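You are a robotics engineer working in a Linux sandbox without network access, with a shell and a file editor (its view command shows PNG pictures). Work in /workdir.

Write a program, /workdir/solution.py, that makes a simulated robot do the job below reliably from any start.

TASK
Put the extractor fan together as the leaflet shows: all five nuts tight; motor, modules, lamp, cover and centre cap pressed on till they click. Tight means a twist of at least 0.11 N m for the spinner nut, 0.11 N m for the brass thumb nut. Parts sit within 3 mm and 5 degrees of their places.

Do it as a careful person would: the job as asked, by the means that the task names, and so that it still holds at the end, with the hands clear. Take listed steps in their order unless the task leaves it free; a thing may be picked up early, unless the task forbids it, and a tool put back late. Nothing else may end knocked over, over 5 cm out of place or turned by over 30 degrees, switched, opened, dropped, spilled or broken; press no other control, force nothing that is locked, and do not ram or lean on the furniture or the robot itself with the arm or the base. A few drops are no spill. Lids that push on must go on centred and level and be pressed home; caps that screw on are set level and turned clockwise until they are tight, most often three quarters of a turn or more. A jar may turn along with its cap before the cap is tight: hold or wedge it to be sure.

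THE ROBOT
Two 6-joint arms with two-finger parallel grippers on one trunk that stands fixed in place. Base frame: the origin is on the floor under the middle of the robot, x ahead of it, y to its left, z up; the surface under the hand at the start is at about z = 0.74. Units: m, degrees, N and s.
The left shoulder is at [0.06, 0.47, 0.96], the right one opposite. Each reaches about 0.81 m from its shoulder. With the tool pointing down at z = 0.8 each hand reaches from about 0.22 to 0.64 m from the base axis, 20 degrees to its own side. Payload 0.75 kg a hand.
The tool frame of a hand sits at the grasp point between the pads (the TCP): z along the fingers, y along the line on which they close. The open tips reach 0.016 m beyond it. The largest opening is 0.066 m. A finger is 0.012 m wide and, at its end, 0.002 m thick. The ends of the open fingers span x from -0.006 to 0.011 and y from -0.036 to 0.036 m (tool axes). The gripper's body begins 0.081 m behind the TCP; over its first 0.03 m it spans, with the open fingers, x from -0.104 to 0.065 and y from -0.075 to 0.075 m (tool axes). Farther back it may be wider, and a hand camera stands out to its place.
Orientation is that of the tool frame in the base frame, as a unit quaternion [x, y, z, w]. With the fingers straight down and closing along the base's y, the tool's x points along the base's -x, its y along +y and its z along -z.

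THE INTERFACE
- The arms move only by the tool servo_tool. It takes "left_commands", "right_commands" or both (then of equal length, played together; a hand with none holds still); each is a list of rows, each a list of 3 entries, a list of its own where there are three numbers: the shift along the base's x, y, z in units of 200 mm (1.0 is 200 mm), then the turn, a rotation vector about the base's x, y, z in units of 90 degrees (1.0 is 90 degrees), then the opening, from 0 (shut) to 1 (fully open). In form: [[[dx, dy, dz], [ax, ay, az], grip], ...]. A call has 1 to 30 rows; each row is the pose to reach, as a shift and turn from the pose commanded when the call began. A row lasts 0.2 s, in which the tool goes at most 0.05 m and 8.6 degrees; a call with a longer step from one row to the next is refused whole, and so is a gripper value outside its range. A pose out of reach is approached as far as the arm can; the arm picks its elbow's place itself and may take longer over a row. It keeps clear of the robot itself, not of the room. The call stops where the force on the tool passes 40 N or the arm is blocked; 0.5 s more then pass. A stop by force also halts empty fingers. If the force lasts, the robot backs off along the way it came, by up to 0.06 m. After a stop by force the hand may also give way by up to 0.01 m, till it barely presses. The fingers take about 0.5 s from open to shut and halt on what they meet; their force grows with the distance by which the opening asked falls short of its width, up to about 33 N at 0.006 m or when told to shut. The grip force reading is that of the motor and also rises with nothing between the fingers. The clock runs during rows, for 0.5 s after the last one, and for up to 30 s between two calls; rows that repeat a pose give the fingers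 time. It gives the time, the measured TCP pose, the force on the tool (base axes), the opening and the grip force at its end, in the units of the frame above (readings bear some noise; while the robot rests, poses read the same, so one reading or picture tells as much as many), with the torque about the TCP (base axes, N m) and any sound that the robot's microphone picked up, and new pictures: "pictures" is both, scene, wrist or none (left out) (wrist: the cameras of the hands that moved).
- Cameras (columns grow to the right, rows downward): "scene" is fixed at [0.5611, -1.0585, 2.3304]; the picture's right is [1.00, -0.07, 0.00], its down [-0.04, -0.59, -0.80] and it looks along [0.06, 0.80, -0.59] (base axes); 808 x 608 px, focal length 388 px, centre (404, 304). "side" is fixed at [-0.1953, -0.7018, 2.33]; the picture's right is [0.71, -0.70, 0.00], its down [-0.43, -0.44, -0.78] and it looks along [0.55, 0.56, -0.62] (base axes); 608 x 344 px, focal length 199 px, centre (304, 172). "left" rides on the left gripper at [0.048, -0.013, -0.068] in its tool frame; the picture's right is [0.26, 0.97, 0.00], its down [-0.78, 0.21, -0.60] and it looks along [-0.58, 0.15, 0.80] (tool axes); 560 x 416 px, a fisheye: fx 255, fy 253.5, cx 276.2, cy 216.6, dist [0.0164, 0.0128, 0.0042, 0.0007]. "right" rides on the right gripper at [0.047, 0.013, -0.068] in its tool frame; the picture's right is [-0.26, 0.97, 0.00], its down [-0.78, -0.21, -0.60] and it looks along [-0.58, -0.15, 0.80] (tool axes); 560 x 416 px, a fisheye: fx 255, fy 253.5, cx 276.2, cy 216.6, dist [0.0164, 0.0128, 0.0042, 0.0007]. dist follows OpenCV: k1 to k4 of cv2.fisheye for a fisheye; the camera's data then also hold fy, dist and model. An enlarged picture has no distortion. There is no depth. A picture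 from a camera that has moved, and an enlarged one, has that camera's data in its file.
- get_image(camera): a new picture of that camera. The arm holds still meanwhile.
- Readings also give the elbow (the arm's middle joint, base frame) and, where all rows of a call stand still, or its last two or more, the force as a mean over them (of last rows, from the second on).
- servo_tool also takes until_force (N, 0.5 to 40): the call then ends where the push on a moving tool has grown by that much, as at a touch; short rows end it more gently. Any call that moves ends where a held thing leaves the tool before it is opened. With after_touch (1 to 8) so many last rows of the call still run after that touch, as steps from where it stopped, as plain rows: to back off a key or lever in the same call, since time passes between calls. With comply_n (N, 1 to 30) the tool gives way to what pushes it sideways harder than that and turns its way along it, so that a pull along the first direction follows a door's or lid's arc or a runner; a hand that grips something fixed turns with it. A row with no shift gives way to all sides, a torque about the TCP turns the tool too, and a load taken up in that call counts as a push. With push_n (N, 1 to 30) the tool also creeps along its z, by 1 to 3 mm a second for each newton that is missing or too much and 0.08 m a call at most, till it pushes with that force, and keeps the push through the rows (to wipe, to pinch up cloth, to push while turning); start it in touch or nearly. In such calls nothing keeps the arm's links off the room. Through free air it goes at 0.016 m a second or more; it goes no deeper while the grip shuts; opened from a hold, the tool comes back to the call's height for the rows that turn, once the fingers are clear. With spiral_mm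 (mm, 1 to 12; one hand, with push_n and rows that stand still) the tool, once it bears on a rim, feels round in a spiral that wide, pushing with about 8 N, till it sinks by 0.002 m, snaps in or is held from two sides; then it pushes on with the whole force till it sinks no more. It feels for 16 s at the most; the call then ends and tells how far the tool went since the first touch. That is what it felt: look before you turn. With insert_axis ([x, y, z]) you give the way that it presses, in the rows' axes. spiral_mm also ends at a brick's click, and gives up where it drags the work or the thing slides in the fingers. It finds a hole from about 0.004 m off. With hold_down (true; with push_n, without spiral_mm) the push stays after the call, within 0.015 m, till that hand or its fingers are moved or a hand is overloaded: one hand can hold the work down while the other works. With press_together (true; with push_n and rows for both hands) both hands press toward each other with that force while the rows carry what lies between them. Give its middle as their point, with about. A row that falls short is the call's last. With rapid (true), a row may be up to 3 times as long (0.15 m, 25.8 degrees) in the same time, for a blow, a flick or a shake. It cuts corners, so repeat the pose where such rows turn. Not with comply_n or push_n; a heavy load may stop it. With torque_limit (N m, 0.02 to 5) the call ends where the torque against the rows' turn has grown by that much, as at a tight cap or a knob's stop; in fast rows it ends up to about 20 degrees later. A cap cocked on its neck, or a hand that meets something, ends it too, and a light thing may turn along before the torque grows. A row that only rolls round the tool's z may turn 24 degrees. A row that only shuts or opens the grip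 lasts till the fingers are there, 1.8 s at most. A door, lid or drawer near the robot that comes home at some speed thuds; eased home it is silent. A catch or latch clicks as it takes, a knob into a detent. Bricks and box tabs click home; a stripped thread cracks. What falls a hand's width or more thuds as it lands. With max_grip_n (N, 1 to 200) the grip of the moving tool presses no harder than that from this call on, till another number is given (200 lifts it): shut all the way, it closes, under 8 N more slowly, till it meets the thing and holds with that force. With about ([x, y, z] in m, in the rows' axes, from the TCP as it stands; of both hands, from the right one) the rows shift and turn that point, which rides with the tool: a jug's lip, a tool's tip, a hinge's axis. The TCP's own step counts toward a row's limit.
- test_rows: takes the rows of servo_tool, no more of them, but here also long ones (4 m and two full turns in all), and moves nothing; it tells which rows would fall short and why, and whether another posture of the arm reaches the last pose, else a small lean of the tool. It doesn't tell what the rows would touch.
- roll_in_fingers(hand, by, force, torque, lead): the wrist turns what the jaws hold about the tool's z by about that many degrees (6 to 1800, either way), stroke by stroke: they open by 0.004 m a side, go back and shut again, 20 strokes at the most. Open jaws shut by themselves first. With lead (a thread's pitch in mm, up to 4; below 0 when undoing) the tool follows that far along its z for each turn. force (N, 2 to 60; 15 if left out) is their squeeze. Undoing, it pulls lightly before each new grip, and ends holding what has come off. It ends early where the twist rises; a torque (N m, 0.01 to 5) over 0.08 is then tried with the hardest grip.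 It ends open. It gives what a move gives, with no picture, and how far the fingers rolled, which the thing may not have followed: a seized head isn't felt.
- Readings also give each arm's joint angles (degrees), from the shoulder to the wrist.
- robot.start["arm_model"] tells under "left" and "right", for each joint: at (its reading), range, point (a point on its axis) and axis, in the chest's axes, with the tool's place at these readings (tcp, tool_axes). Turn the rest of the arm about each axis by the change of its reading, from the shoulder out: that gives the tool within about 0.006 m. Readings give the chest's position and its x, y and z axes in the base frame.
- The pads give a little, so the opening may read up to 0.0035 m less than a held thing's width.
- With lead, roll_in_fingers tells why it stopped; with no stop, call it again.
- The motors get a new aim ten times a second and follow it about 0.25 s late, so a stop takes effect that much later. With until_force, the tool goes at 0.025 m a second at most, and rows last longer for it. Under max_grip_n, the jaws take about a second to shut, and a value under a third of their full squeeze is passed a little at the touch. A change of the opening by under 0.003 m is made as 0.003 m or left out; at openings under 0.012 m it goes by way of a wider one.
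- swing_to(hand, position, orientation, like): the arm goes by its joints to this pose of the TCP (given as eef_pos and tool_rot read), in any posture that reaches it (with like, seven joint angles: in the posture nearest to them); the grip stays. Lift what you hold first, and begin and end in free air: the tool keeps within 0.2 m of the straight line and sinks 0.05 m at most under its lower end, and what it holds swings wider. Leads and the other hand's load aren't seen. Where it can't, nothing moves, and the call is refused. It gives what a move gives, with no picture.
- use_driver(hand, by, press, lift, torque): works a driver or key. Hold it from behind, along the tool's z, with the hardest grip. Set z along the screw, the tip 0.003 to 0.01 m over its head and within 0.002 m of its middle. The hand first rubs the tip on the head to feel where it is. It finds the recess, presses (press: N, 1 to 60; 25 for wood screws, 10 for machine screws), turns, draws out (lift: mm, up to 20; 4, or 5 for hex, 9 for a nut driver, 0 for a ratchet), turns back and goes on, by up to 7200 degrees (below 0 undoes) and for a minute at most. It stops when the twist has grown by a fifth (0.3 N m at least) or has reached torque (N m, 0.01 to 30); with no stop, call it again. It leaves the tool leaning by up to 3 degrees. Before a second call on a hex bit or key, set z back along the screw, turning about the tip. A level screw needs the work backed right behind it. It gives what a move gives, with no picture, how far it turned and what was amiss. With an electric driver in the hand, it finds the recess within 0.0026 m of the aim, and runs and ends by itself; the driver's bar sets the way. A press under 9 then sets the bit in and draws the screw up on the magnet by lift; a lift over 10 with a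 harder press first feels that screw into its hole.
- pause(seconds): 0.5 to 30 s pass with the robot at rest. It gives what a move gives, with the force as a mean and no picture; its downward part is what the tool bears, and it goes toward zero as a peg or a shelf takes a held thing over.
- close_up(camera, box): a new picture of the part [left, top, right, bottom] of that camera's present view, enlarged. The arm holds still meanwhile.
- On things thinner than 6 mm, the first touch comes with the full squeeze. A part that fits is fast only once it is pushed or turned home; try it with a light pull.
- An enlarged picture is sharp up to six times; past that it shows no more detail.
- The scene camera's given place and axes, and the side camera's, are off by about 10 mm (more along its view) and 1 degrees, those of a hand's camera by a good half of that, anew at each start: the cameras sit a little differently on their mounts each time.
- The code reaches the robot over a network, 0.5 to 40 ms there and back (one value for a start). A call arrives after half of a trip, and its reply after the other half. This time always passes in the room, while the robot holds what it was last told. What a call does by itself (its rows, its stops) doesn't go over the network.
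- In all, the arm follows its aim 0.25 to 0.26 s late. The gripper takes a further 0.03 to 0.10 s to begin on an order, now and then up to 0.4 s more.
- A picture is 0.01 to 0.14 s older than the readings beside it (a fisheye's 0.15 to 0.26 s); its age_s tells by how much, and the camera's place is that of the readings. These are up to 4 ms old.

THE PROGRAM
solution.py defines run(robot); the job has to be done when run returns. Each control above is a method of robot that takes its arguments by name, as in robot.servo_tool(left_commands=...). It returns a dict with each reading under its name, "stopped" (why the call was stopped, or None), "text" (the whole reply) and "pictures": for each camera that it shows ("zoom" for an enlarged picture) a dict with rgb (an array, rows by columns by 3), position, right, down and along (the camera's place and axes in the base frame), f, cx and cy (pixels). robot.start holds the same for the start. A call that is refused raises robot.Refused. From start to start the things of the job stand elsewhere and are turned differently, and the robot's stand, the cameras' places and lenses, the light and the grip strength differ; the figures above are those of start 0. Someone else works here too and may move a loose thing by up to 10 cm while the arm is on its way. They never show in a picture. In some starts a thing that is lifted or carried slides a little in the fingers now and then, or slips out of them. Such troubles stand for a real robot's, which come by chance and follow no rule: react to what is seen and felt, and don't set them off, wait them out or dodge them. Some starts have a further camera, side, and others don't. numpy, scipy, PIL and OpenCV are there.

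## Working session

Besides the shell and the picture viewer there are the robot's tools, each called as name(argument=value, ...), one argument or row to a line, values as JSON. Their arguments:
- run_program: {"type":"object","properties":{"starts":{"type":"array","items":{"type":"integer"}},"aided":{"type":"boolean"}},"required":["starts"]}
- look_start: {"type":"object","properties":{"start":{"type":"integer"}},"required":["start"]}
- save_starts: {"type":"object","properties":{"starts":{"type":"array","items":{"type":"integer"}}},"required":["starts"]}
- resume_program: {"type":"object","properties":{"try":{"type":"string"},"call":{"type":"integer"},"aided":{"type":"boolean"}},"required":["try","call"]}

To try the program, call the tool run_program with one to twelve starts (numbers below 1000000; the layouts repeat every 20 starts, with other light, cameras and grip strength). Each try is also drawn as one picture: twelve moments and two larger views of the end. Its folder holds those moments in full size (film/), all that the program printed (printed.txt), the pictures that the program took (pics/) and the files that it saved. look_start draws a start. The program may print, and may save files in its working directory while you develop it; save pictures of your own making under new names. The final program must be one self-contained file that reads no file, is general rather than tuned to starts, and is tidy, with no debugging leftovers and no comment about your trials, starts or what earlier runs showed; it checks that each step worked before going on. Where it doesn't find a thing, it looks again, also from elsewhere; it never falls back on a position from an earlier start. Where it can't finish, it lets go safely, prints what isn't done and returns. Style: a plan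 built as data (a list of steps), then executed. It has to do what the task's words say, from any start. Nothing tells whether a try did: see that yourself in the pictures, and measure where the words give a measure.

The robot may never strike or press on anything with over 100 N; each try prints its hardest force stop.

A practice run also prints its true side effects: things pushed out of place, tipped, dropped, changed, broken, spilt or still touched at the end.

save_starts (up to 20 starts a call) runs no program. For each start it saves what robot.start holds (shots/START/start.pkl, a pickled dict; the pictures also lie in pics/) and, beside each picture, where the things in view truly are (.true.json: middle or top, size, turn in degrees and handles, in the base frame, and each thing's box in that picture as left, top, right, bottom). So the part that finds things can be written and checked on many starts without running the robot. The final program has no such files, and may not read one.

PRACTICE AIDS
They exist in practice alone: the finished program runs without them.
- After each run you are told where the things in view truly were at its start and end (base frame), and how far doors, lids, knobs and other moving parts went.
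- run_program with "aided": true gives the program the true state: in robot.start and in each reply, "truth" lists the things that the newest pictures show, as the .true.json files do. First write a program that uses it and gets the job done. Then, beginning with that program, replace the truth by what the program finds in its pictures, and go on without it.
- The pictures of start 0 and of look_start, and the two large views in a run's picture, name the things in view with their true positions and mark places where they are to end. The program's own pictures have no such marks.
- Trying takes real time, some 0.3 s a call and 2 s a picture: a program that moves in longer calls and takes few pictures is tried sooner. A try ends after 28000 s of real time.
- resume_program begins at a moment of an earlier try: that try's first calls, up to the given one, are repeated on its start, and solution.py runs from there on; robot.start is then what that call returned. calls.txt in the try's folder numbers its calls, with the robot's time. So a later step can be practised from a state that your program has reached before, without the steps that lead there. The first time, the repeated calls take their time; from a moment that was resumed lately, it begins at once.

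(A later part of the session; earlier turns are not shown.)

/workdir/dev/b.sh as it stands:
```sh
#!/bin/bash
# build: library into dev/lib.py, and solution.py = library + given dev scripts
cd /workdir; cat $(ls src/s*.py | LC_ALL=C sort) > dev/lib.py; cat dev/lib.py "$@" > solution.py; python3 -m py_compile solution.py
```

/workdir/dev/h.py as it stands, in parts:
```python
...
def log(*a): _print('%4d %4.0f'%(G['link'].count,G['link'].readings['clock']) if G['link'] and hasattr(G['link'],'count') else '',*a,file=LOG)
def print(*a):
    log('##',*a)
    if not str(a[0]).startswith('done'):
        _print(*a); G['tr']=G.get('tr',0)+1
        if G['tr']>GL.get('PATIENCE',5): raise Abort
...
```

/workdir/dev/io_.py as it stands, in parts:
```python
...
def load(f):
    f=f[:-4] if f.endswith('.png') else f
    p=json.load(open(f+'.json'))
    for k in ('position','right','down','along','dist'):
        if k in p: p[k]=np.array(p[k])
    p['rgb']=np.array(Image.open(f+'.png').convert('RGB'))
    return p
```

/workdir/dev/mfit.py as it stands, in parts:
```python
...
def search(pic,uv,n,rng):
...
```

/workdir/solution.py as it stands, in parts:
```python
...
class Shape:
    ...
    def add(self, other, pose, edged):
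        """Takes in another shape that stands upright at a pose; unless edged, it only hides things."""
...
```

```bash
cd /workdir; grep -h "> servo_tool" runs/05[2-7]_*/log.txt | sed -E 's/^ *[0-9]+ +[0-9]+ +> //; s/row [0-9]+/row N/; s/[0-9.]+ N m/X Nm/g; s/[0-9]+ N/X N/; s/(left|right) hand/H/; s/[0-9]+ degrees/D deg/' | cut -c1-110 | sort | uniq -c | sort -rn | head -20; cat dev/off.py; ls pics | head -50; ls runs/057_start108/pics | head -30
```

```text
    681 servo_tool  stopped in row N (H): the torque grew by the amount asked; the commanded pose is now the measured 
    361 servo_tool snap 
     62 servo_tool  stopped in row N (H): it sank and bears again, or is held from two sides; the commanded pose is no
     25 servo_tool  stopped in row N (H): the held thing left the tool; the commanded pose is now the measured one
     23 servo_tool snap stopped in row N (H): it sank and bears again, or is held from two sides; the commanded pose i
      8 servo_tool  stopped in row N (H): the force on the tool passed its limit at X N (the readings are from after t
"""offline helpers: load state and views of a run"""
import os,sys,pickle,glob
os.makedirs('/tmp/off',exist_ok=True); os.chdir('/tmp/off')
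exec(open('/workdir/dev/lib.py').read()); _rate,_examine=rate,examine
exec(open('/workdir/dev/h.py').read())
print=_print; rate,examine=_rate,_examine
def view_of(run,n,f=None,without=None):
    d=pickle.load(open('/workdir/runs/%s/v_%04d.pkl'%(run,n),'rb'))
    v=View(dict(rgb=cv2.imdecode(d['png'],1),f=d['f'],cx=d['cx'],cy=d['cy']),d['pose'],[(fingers_shape(d['width']),d['tool'])],d['neutral'])
    if f: v.screens+=[(s,p) for s,p in f.things(without) if s not in (BOARD,ROOM_FOR_LEAFLET)]
    return v
def st(run,i): return restore('/workdir/runs/%s/state%d.pkl'%(run,i),None)
def draw(v,items):
    im=v.rgb.copy()
    for shape,pose in items:
        for p in v.edges(shape,pose)[1]: cv2.circle(im,tuple(int(c) for c in np.rint(p*16)),10,(255,0,255),-1,cv2.LINE_AA,4)
    return im
def crop(v,im,point,r):
    c=v.project(np.array([point]))[0]; h=r*v.scale(np.array(point)); return cv2.getRectSubPix(im,(int(2*h),int(2*h)),tuple(float(x) for x in c))
def sheet(ims,cols,size,out='/workdir/pics/a.png'):
    ims=[cv2.resize(m,(size,size),interpolation=cv2.INTER_AREA if m.shape[0]>size else cv2.INTER_CUBIC) for m in ims]; ims+=[0*ims[0]]*(-len(ims)%cols)
    if os.path.exists(out): os.remove(out)
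    cv2.imwrite(out,np.vstack([np.hstack(ims[i:i+cols]) for i in range(0,len(ims),cols)])[...,::-1])
a.png
b.png
c.png
000_left.json
000_left.png
000_right.json
000_right.png
000_scene.json
000_scene.png
000_side.json
000_side.png
007_zoom.json
007_zoom.png
010_zoom.json
010_zoom.png
012_zoom.json
012_zoom.png
015_zoom.json
015_zoom.png
017_zoom.json
017_zoom.png
020_zoom.json
020_zoom.png
022_zoom.json
022_zoom.png
025_zoom.json
025_zoom.png
027_zoom.json
027_zoom.png
031_zoom.json
031_zoom.png
034_zoom.json
034_zoom.png
```

```bash
cd /workdir; grep -n "== \|flat" runs/057_start110/log.txt | head -12; for r in 110 101 106 117; do grep -m1 flat runs/057_start$r/log.txt; done; python3 - <<'E'
import cv2,glob,re,os
ims=[]
for r in (110,101,106,117):
    n=int([l for l in open(f'/workdir/runs/057_start{r}/log.txt') if 'flat' in l][0].split()[0])
    im=cv2.imread(f'/workdir/runs/057_start{r}/pics/{n:03d}_zoom.png'); print(im.shape); ims.append(cv2.resize(im,(760,760),interpolation=cv2.INTER_CUBIC))
import numpy as np
os.remove('/workdir/pics/a.png')
cv2.imwrite('/workdir/pics/a.png',np.vstack([np.hstack(ims[:2]),np.hstack(ims[2:])]))
E
grep -l -i leaflet dev/*.py | head -20; ls runs | head -20
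```

```text
1:   2    2 == 0 calibrate the left arm (real 1 s, cpu 1)
14:  22   37 == 1 find the leaflet (real 59 s, cpu 5)
15:  25   44   flat 0.58 [741.1 -96.7 740. ] L0 h-3
17:  25   44 == 2 find the left board (real 66 s, cpu 5)
18:  27   48   flat 0.41 [419.3 245.6 740. ] L0 h85
20:  27   48 == 3 calibrate the right arm (real 71 s, cpu 6)
34:  47   84 == 4 find the right board (real 124 s, cpu 10)
35:  49   88   flat 0.38 [ 394.6 -378.5  740. ] L0 h90
37:  49   88 == 5 find the parts (real 130 s, cpu 10)
64:  75  148 == 6 bring the housing within reach (real 256 s, cpu 34)
76:  98  190 == 7 press the motor in (real 302 s, cpu 38)
90: 129  232 == 8 put the impeller on (real 345 s, cpu 40)
  25   44   flat 0.58 [741.1 -96.7 740. ] L0 h-3
  25   47   flat 0.50 [756.5 -25.2 740. ] L0 h-14
  24   44   flat 0.59 [738.  -7. 740.] L0 h6
  25   48   flat 0.63 [709.4 125.4 740. ] L0 h12
dev/d10.py
dev/e23.py
dev/lib.py
dev/mock.py
dev/off.py
dev/reg.py
dev/t1.py
dev/t2.py
002_start0
003_start0
004_start0
005_start0
006_start0
007_start0
008_start0
009_start0
010_start0
010_start1
010_start2
011_start0
011_start2
012_start3
013_start3
014_start0
015_start0
016_start0
017_start0
018_start3[ WARN:0@0.010] global loadsave.cpp:275 findDecoder imread_('/workdir/runs/057_start110/pics/025_zoom.png'): can't open/read file: check file path/integrity
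Traceback (most recent call last):
  File "<stdin>", line 5, in <module>
AttributeError: 'NoneType' object has no attribute 'shape'
```

View /workdir/pics/a.png

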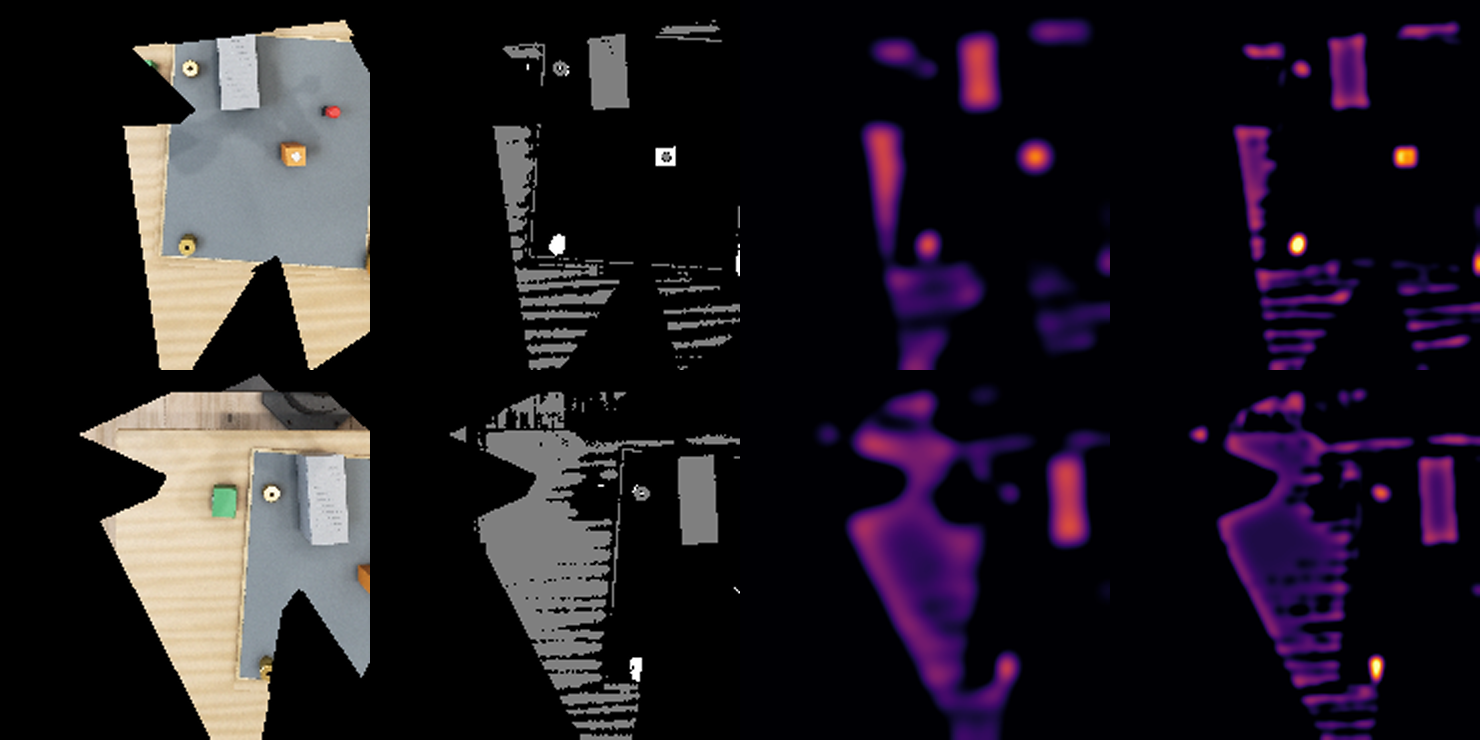

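```bash
cd /workdir; python3 - <<'E'
import cv2,glob,re,os,pickle,numpy as np
ims=[]
for r in (110,101,106,117):
    n=int([l for l in open(f'/workdir/runs/057_start{r}/log.txt') if 'flat' in l][0].split()[0])
    d=pickle.load(open(f'/workdir/runs/057_start{r}/v_{n:04d}.pkl','rb'))
    im=cv2.imdecode(d['png'],1)[...,::-1]; print(im.shape); ims.append(cv2.resize(im,(760,760),interpolation=cv2.INTER_CUBIC))
os.remove('/workdir/pics/a.png')
cv2.imwrite('/workdir/pics/a.png',np.vstack([np.hstack(ims[:2]),np.hstack(ims[2:])]))
E
ls runs/002_start0 runs/003_start0 runs/003_start0/pics runs/002_start0/pics | head -80
```

```text
(560, 560, 3)
(560, 560, 3)
(560, 560, 3)
(560, 560, 3)
runs/002_start0:
calls.txt
film
film.png
pics
printed.txt
solution.py

runs/002_start0/pics:
000_left.json
000_left.png
000_right.json
000_right.png
000_scene.json
000_scene.png
000_side.json
000_side.png
001_zoom.json
001_zoom.png
002_zoom.json
002_zoom.png
003_zoom.json
003_zoom.png

runs/003_start0:
calls.txt
film
film.png
log.pkl
pics
printed.txt
solution.py

runs/003_start0/pics:
000_left.json
000_left.png
000_right.json
000_right.png
000_scene.json
000_scene.png
000_side.json
000_side.png
006_left.json
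006_left.png
007_zoom.json
007_zoom.png
008_zoom.json
008_zoom.png
009_zoom.json
009_zoom.png
010_zoom.json
010_zoom.png
011_zoom.json
011_zoom.png
012_scene.json
012_scene.png
013_zoom.json
013_zoom.png
```

View /workdir/pics/a.png

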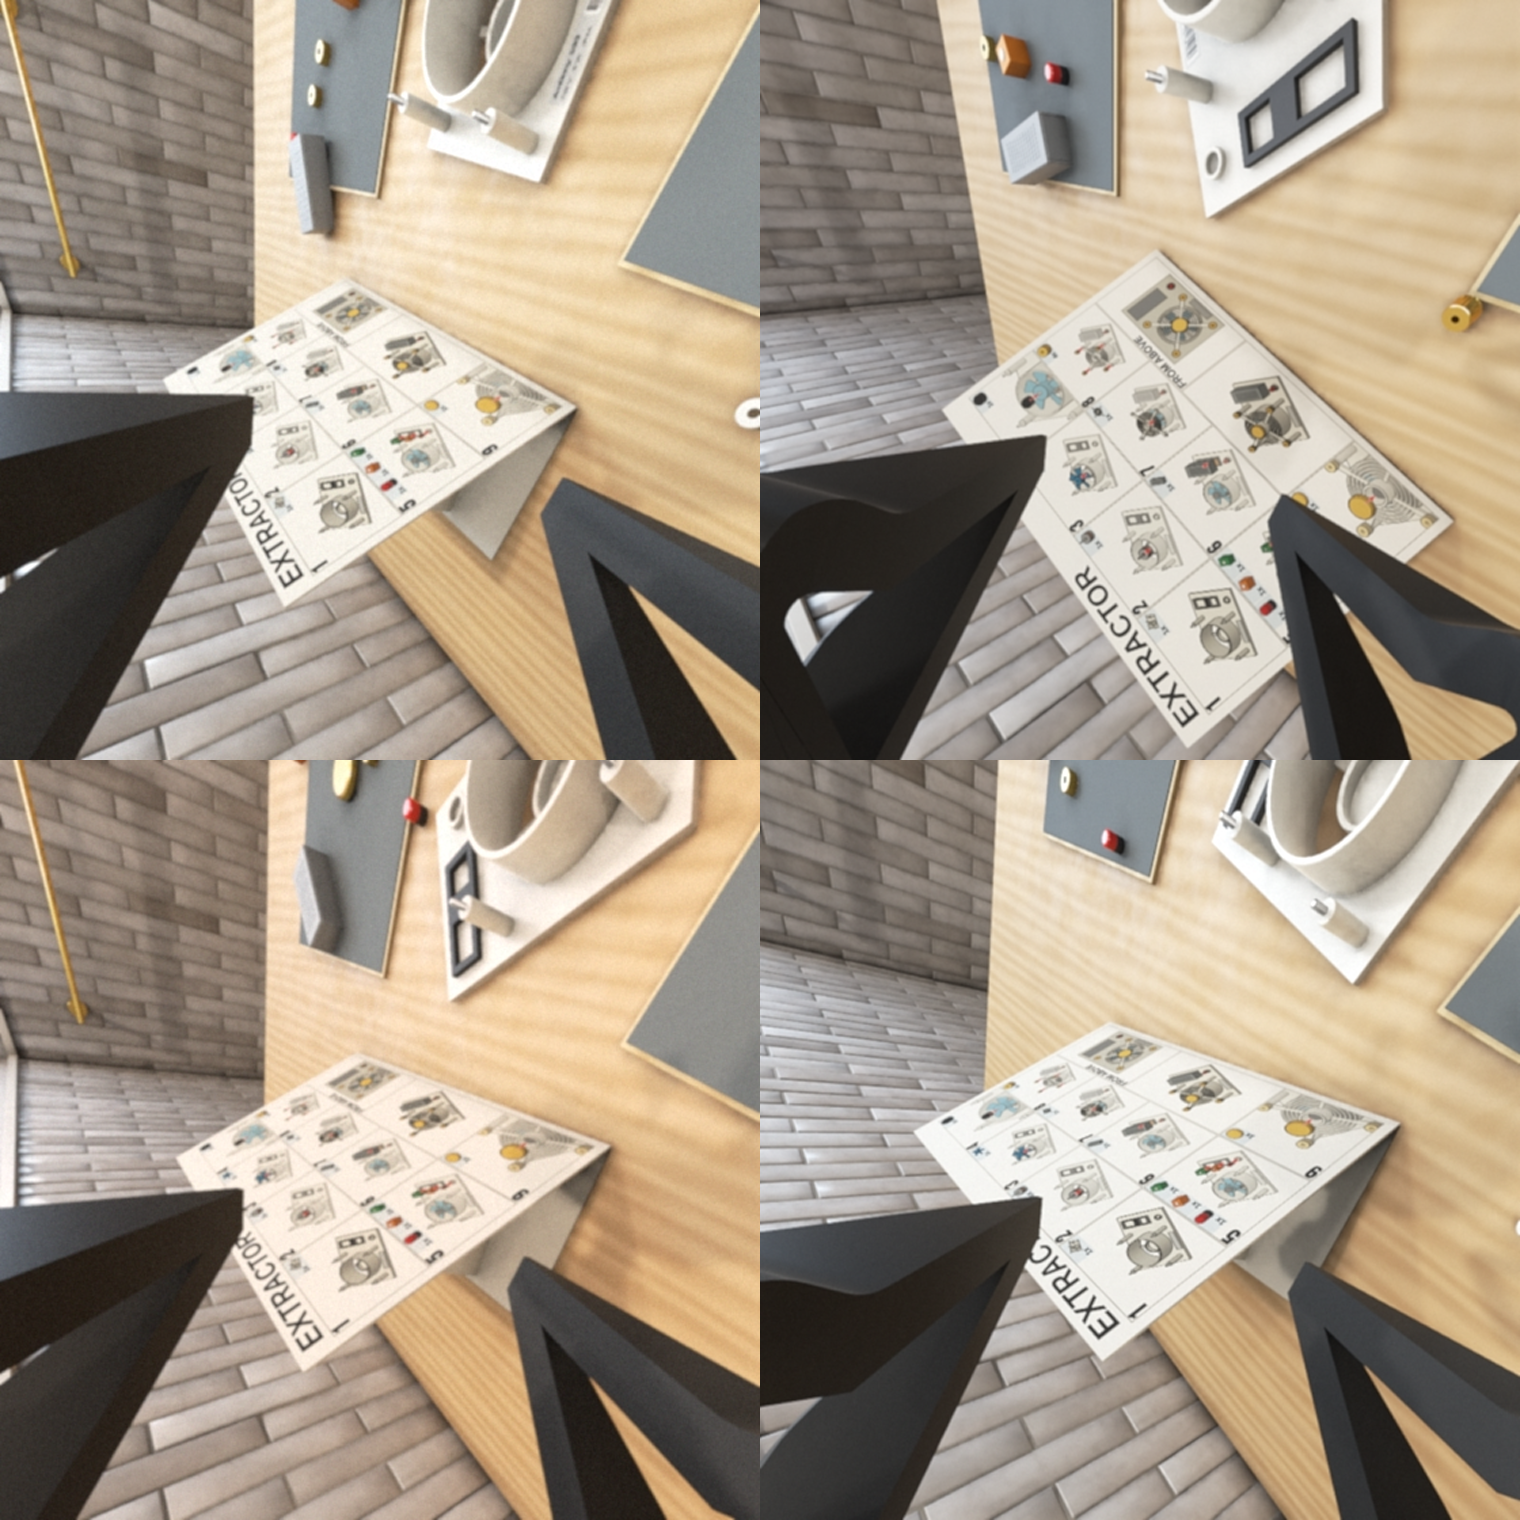

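```bash
cd /workdir; python3 - <<'E'
import glob,re
for f in sorted(glob.glob('runs/057_*/log.txt')):
    out=[];cur=None
    for l in open(f):
        m=re.search(r'== (\d+) (.*?) \(',l)
        if m: cur=[] if 'tighten' in m[2] else None; out+=[cur] if cur is not None else []
        m=re.search(r'roll (None|the torque grew|left the tool) (-?\d+) \[(.*?)\] F (\S+) M (\S+)',l)
        if m and cur is not None: cur.append((m[1],int(m[2]),float(m[3].split()[2]),float(m[5])))
    print(f[9:17],' | '.join('%d free, '%sum(s[0]=='None' for s in c)+' '.join('%s%d:%.2f'%({'None':'n','the torque grew':'T','left the tool':'S'}[s[0]],s[1],s[3]) for s in c[next((i for i,s in enumerate(c) if s[0]!='None'),0):]) for c in out))
E
```

```text
start101 6 free, T107:0.22 T-142:0.08 | 6 free, T107:0.02 T-146:-0.13 | 6 free, T96:-0.04 T-146:0.00 | 6 free, T98:0.13 T-156:0.15 | 6 free, T114:0.06 T-132:-0.03
start105 6 free, T106:0.21 T-140:-0.01 | 6 free, T94:0.01 T-133:0.02 | 6 free, T89:-0.05 T-156:-0.04 | 6 free, T100:0.20 T-146:0.09 | 6 free, T109:0.01 T-136:0.05
start106 6 free, T102:0.03 T-142:0.00 | 6 free, T127:0.03 T-151:0.02 | 6 free, T92:-0.03 T-155:-0.03 | 6 free, T113:0.05 T-134:0.02 | 7 free, T110:0.04 n-113:0.23 T-148:0.11 T-141:-0.02
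start107 6 free, T101:0.08 T-145:0.10 | 6 free, T97:0.09 T-155:0.13 | 6 free, T90:0.21 T-155:0.04 | 6 free, T88:0.10 T-114:0.05 | 6 free, T91:0.10 T-152:0.03
start108 6 free, T106:0.07 T-145:0.00 | 10 free, T88:-0.06 n-112:0.26 n-113:0.29 n-112:0.09 T-122:0.02 n-113:0.31 | 6 free, T114:-0.02 T-129:0.00 | 7 free, T149:0.14 n-114:0.25 T-149:0.06 | 10 free, T87:0.19 n-113:0.26 n-113:0.21 T-158:0.08 n-114:0.28 n-113:0.25
start110 6 free, T156:0.07 T-157:0.01 | 6 free, T87:-0.04 T-117:0.01 | 6 free, T130:0.11 T-153:0.02 | 6 free, T78:0.11 T-132:0.03 | 6 free, T106:0.07 T-138:0.12
start112 6 free, T100:0.14 T-149:0.09 | 6 free, T98:0.04 T-115:0.00 | 7 free, T-122:-0.02 T-155:-0.01 | 12 free, T-92:0.22 n-113:0.25 n-113:0.25 n-113:0.23 T-155:0.20 n-113:0.14 T-156:0.19 n-113:0.25 | 6 free, T88:0.16 T-155:0.16
start114 6 free, T113:0.07 T-156:-0.01 | 6 free, T107:-0.03 T-138:0.08 | 6 free, T102:0.10 T-148:-0.02 | 6 free, T140:0.13 T-150:0.13 | 6 free, T95:0.15 T-146:0.11
start115 6 free, T103:0.07 T-151:0.08 | 7 free, T126:0.04 n-113:0.31 T-156:-0.01 | 6 free, T109:0.13 T-141:0.02 | 6 free, T86:0.09 T-119:0.04 | 8 free, T96:0.15 n-113:0.23 T-153:0.14 n-113:0.27 T-148:0.07
start117 6 free, T87:0.13 T-142:0.01 | 6 free, T108:0.06 T-138:0.04 | 6 free, T99:-0.02 T-152:0.10 | 6 free, T98:0.11 T-142:-0.04 | 6 free, T108:0.16 T-140:0.07
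start118 6 free, T110:0.04 T-131:0.00 | 8 free, T109:0.04 n-112:0.05 T-99:-0.02 n-113:0.13 T-128:0.05 T-132:0.04 | 6 free, T99:0.11 T-150:0.12 | 6 free, T99:0.14 T-145:0.06 | 8 free, T114:0.11 n-113:0.26 n-113:0.31 T-122:0.04
start130 6 free, T100:0.05 T-114:0.10 | 7 free, T110:-0.03 T-118:-0.04 | 6 free, T115:-0.03 T-131:0.08 | 6 free, T83:0.05 T-158:0.04 | 6 free, T105:0.03 T-139:0.14
```

```bash
cd /workdir; dev/b.sh; python3 -m pyflakes solution.py 2>&1 | head; python3 - <<'E'
import ast,re,collections
src=open('/workdir/solution.py').read(); t=ast.parse(src)
words=collections.Counter(re.findall(r'[A-Za-z_][A-Za-z_0-9]*',src))
names=set()
for n in ast.walk(t):
    if isinstance(n,(ast.FunctionDef,ast.ClassDef)): names.add(n.name)
    if isinstance(n,ast.Name) and isinstance(n.ctx,ast.Store): names.add(n.id)
    if isinstance(n,ast.Attribute) and isinstance(n.ctx,ast.Store): names.add(n.attr)
    if isinstance(n,ast.alias): names.add(n.asname or n.name)
print('once:',[n for n in names if words[n]<2])
for f in ast.walk(t):
    if isinstance(f,ast.FunctionDef):
        used={n.id for n in ast.walk(f) if isinstance(n,ast.Name) and isinstance(n.ctx,ast.Load)}
        st={n.id for n in ast.walk(f) if isinstance(n,ast.Name) and isinstance(n.ctx,ast.Store)}|{a.arg for a in f.args.args}
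        if st-used-{'_','self'}: print(f.name,st-used-{'_','self'})
L=[len(l) for l in src.split('\n')]
print(len(L),[(k,sum(x>k for x in L)) for k in (100,110,120,125,130)])
E
awk 'length>120{print FILENAME":"FNR": "$0}' src/s*.py; grep -n -i "start\b\|trial\|earlier\|debug\|TODO" src/s*.py | grep '#\|"""'
```

```text
python3.13: No module named pyflakes
once: ['levelled', 'run', '__post_init__']
2361 [(100, 243), (110, 130), (120, 47), (125, 18), (130, 9)]
src/s2_parts.py:57: SENSOR = Kind("humidity sensor", module_shape(21.8), 4, (22, 22), 13, 14, ANY_WAY, ((ORANGE, -1, 26, 0.75),), (5, 29.6, 0.9))
src/s3_vision.py:61:             profile += cv2.remap(self.lab, at.astype(np.float32), None, cv2.INTER_LINEAR, borderMode=cv2.BORDER_REPLICATE)
src/s4_arm.py:107:         self.sag = np.clip(self.aim - self.joints() - self.trend * self.PLAY, self.SAG - 1.2 * DEG, self.SAG + 1.2 * DEG)
src/s4_arm.py:110:         """A small shift and turn of a point of the hand, which reverses neither shoulder nor elbow for their wide play."""
src/s4_arm.py:153:                        orientation=Rotation.from_matrix(pose[:3, :3]).as_quat().tolist(), like=self.reading("joint angles"))
src/s5_motion.py:170:         jacobian = np.array([((misfits(values + step) - misfit) * weight).ravel() for step in 1e-5 * np.eye(21)]).T / 1e-5
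src/s5_motion.py:190:     match = max((fit([view], shape, pose, 3.0, (pose, [9, 9, 9] + [0.02] * 3)) for pose in poses), key=lambda m: m.score)
src/s5_motion.py:211:     """Fits the housing where it is expected, then within radius of there; it may have turned along with a nut at pivot."""
src/s5b_find.py:11:     spins = turn("z", np.arange(0, 360 / kind.symmetry, np.clip(600 / kind.radius, 6, 12)) * DEG if kind.symmetry else [0])
src/s5b_find.py:58:         score *= 1 + 0.3 * (mark_evidence(view, kind, match.pose) - max(mark_evidence(view, kind, kind.flipped(match.pose)), 0))
src/s5b_find.py:74:     return max([match] + [fit([view], kind.shape, pose, 2.5, (pose, NEARBY)) for pose in found], key=lambda match: match.score)
src/s5b_find.py:83:         return rate(view, kind, fit([view], kind.shape, pose, reach, (pose, [25, 25, 2, 0.06, 0.06, 1], move(*kind.middle(pose)))))
src/s5b_find.py:91:         found += sweep(view, kind.shape, poses, disc(radius, step), step, 3, 70, 2 if len(poses) < 3 else 1, screened=True)
src/s5b_find.py:95:         best = max([best] + [fitted(move(*offset) @ best.pose, step) for offset in np.r_[np.eye(3), -np.eye(3)] * step], key=worth)
src/s5b_find.py:119:         narrow, wide = (cv2.GaussianBlur(patch.reshape(len(xs), len(ys)), (0, 0), share * size) for share in (0.55, 1.3))
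src/s6_bench.py:44:                 + [(NUT, self.housing @ part.seat) for part in self.parts if part.kind is NUT and part.seat is not None])
src/s6_bench.py:194:             worth = cv2.GaussianBlur(interest.reshape(len(xs), len(ys)), (0, 0), 5, borderType=cv2.BORDER_CONSTANT).ravel()
src/s6_bench.py:248:         """Has a part looked for anew, with less trust in what was taken for it; after other troubles, its neighbours too."""
src/s6_bench.py:257:         """Measures a loose part from close by. It is lost if it is not there; a poor likeness does once nothing better is found."""
src/s6_bench.py:267:         """Goes to look at a loose part from close by: at a lying one from its nearer end, to tell which end is its top."""
src/s6_bench.py:306:         """The pose in the housing's frame of a part that is up to reach above its seat, or None if it is not seen there."""
src/s7_hands.py:24:     pitches = [10, 20, 28] + [36, 44, 52, 70, 90, 110] * (LYING in kind.rests) + [128, 136, 144, 170] * (UPSIDE_DOWN in kind.rests)
src/s7_hands.py:55:     poses = move(*np.moveaxis(points, -1, 0)) @ turn("z", np.arctan2(offset[..., 1], offset[..., 0])) @ DOWN @ inverse(PAD)
src/s8_fitter.py:90:         """Slides the housing to where the arms reach the seats of the next fittings well, and away from shunned poses."""
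src/s8_fitter.py:128:         steps *= np.where((clashes <= clashes[beside]) & (length(changes[..., :2]) < 25), np.where(cramped, 6, 1), np.inf)
src/s8_fitter.py:152:             poses = move(DUCT_X, 0, 50) @ turn("z", angle) @ move(51.65) @ turn("z", side) @ turn("y", pitch) @ DOWN @ inverse(PAD)
src/s8_fitter.py:159:         """The hold by which the housing can best be slid along a way, or along the most of it; None if there is none."""
src/s8_fitter.py:192:         costs = hand_costs(arm, products(self.housing @ seats, holds), np.tile(widths + GAP_TO_LET_GO, len(seats)), terrain, -1.0)
src/s8_fitter.py:200:                 if np.isfinite(self._seat_costs(arm, fitting, grasps.poses[direct], grasps.widths[direct], terrain)[0]).any()]
src/s8_fitter.py:203:         """The best grasp with which a part can go on, else one with which it can be put down in a better way, else None."""
src/s8_fitter.py:218:                 costs = costs[direct] + self._seat_costs(arm, fitting, grasps.poses[direct], grasps.widths[direct], terrain)[0].min(0)
src/s8_fitter.py:220:                     least, best = costs.min(), Hold(arm, tools[direct[costs.argmin()]], grasps.widths[direct[costs.argmin()]])
src/s8_fitter.py:228:                     cost, relay = self._plan_relay(arm, servers, fitting, grasps.poses[index], grasps.widths[index], rest, terrain)
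src/s8_fitter.py:234:         """The cost and pose of the best way to put a held part down at a lean, so that it can be taken better from there.
src/s8_fitter.py:236:         An upright part is to be taken from above by one of the takers, any other by the same hand at a slant that turns it.
src/s8_fitter.py:248:         onward = frames @ move(z=middle[2] + 2) @ turn("y", 45 * DEG if rest else 0) @ turn("z", [[0], [np.pi]]) @ DOWN @ inverse(PAD)
src/s8_fitter.py:253:             costs = strain(taker.solve(onward)).min(0) + 0.3 * effort(arm, poses @ hold) + np.square(lean(DOWN @ attitude @ hold))
src/s8_fitter.py:258:             costs += np.min([hand_costs(taker, tools[order], kind.widths[0] + GAP_TO_TAKE, terrain) for tools in onward], axis=0)
src/s8_fitter.py:293:                 if not looks or length(away[:3, 3]) > 14 or length(to_vector(away)[3:]) > (12 if looks < 3 else 25) * DEG:
src/s8_fitter.py:332:             _, pose = self._plan_relay(arm, self.arms, self._fitting_of(part), inverse(held), arm.width(), rest, self.terrain())
src/s8_fitter.py:347:         """Brings the held part over its seat and measures both there. Returns the seat, turned as the part will go in."""
src/s8_fitter.py:410:         poses = self.housing @ part.seat @ move(z=top) @ turn("z", around(4 if kind.symmetry else 12)) @ DOWN @ inverse(tip)
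src/s8_fitter.py:441:         """Turns the hand to an angle while it bears down, which keeps the housing from turning along; gives the stop."""
src/s8_fitter.py:507:         """Makes sure that a part which was let go on the housing is in its place; gives the arm that looked and its pose there."""
src/s8_fitter.py:511:                 arm = self.use(min(self.arms, key=lambda arm: min(reach_costs(arm, (self.housing @ part.seat)[:3, 3]), 99)))
src/s8_fitter.py:514:                 go_to_view(arm, self.terrain(), part.kind.middle(self.housing @ part.seat), 140 + part.kind.radius, bearing, 22)
src/s8_fitter.py:551:         """Gets a part into a hand, having moved the housing if that helps; shunned are its poses at which that failed."""
src/s4_arm.py:95:        """Joint angles along a straight line of the tool, without its start."""
```

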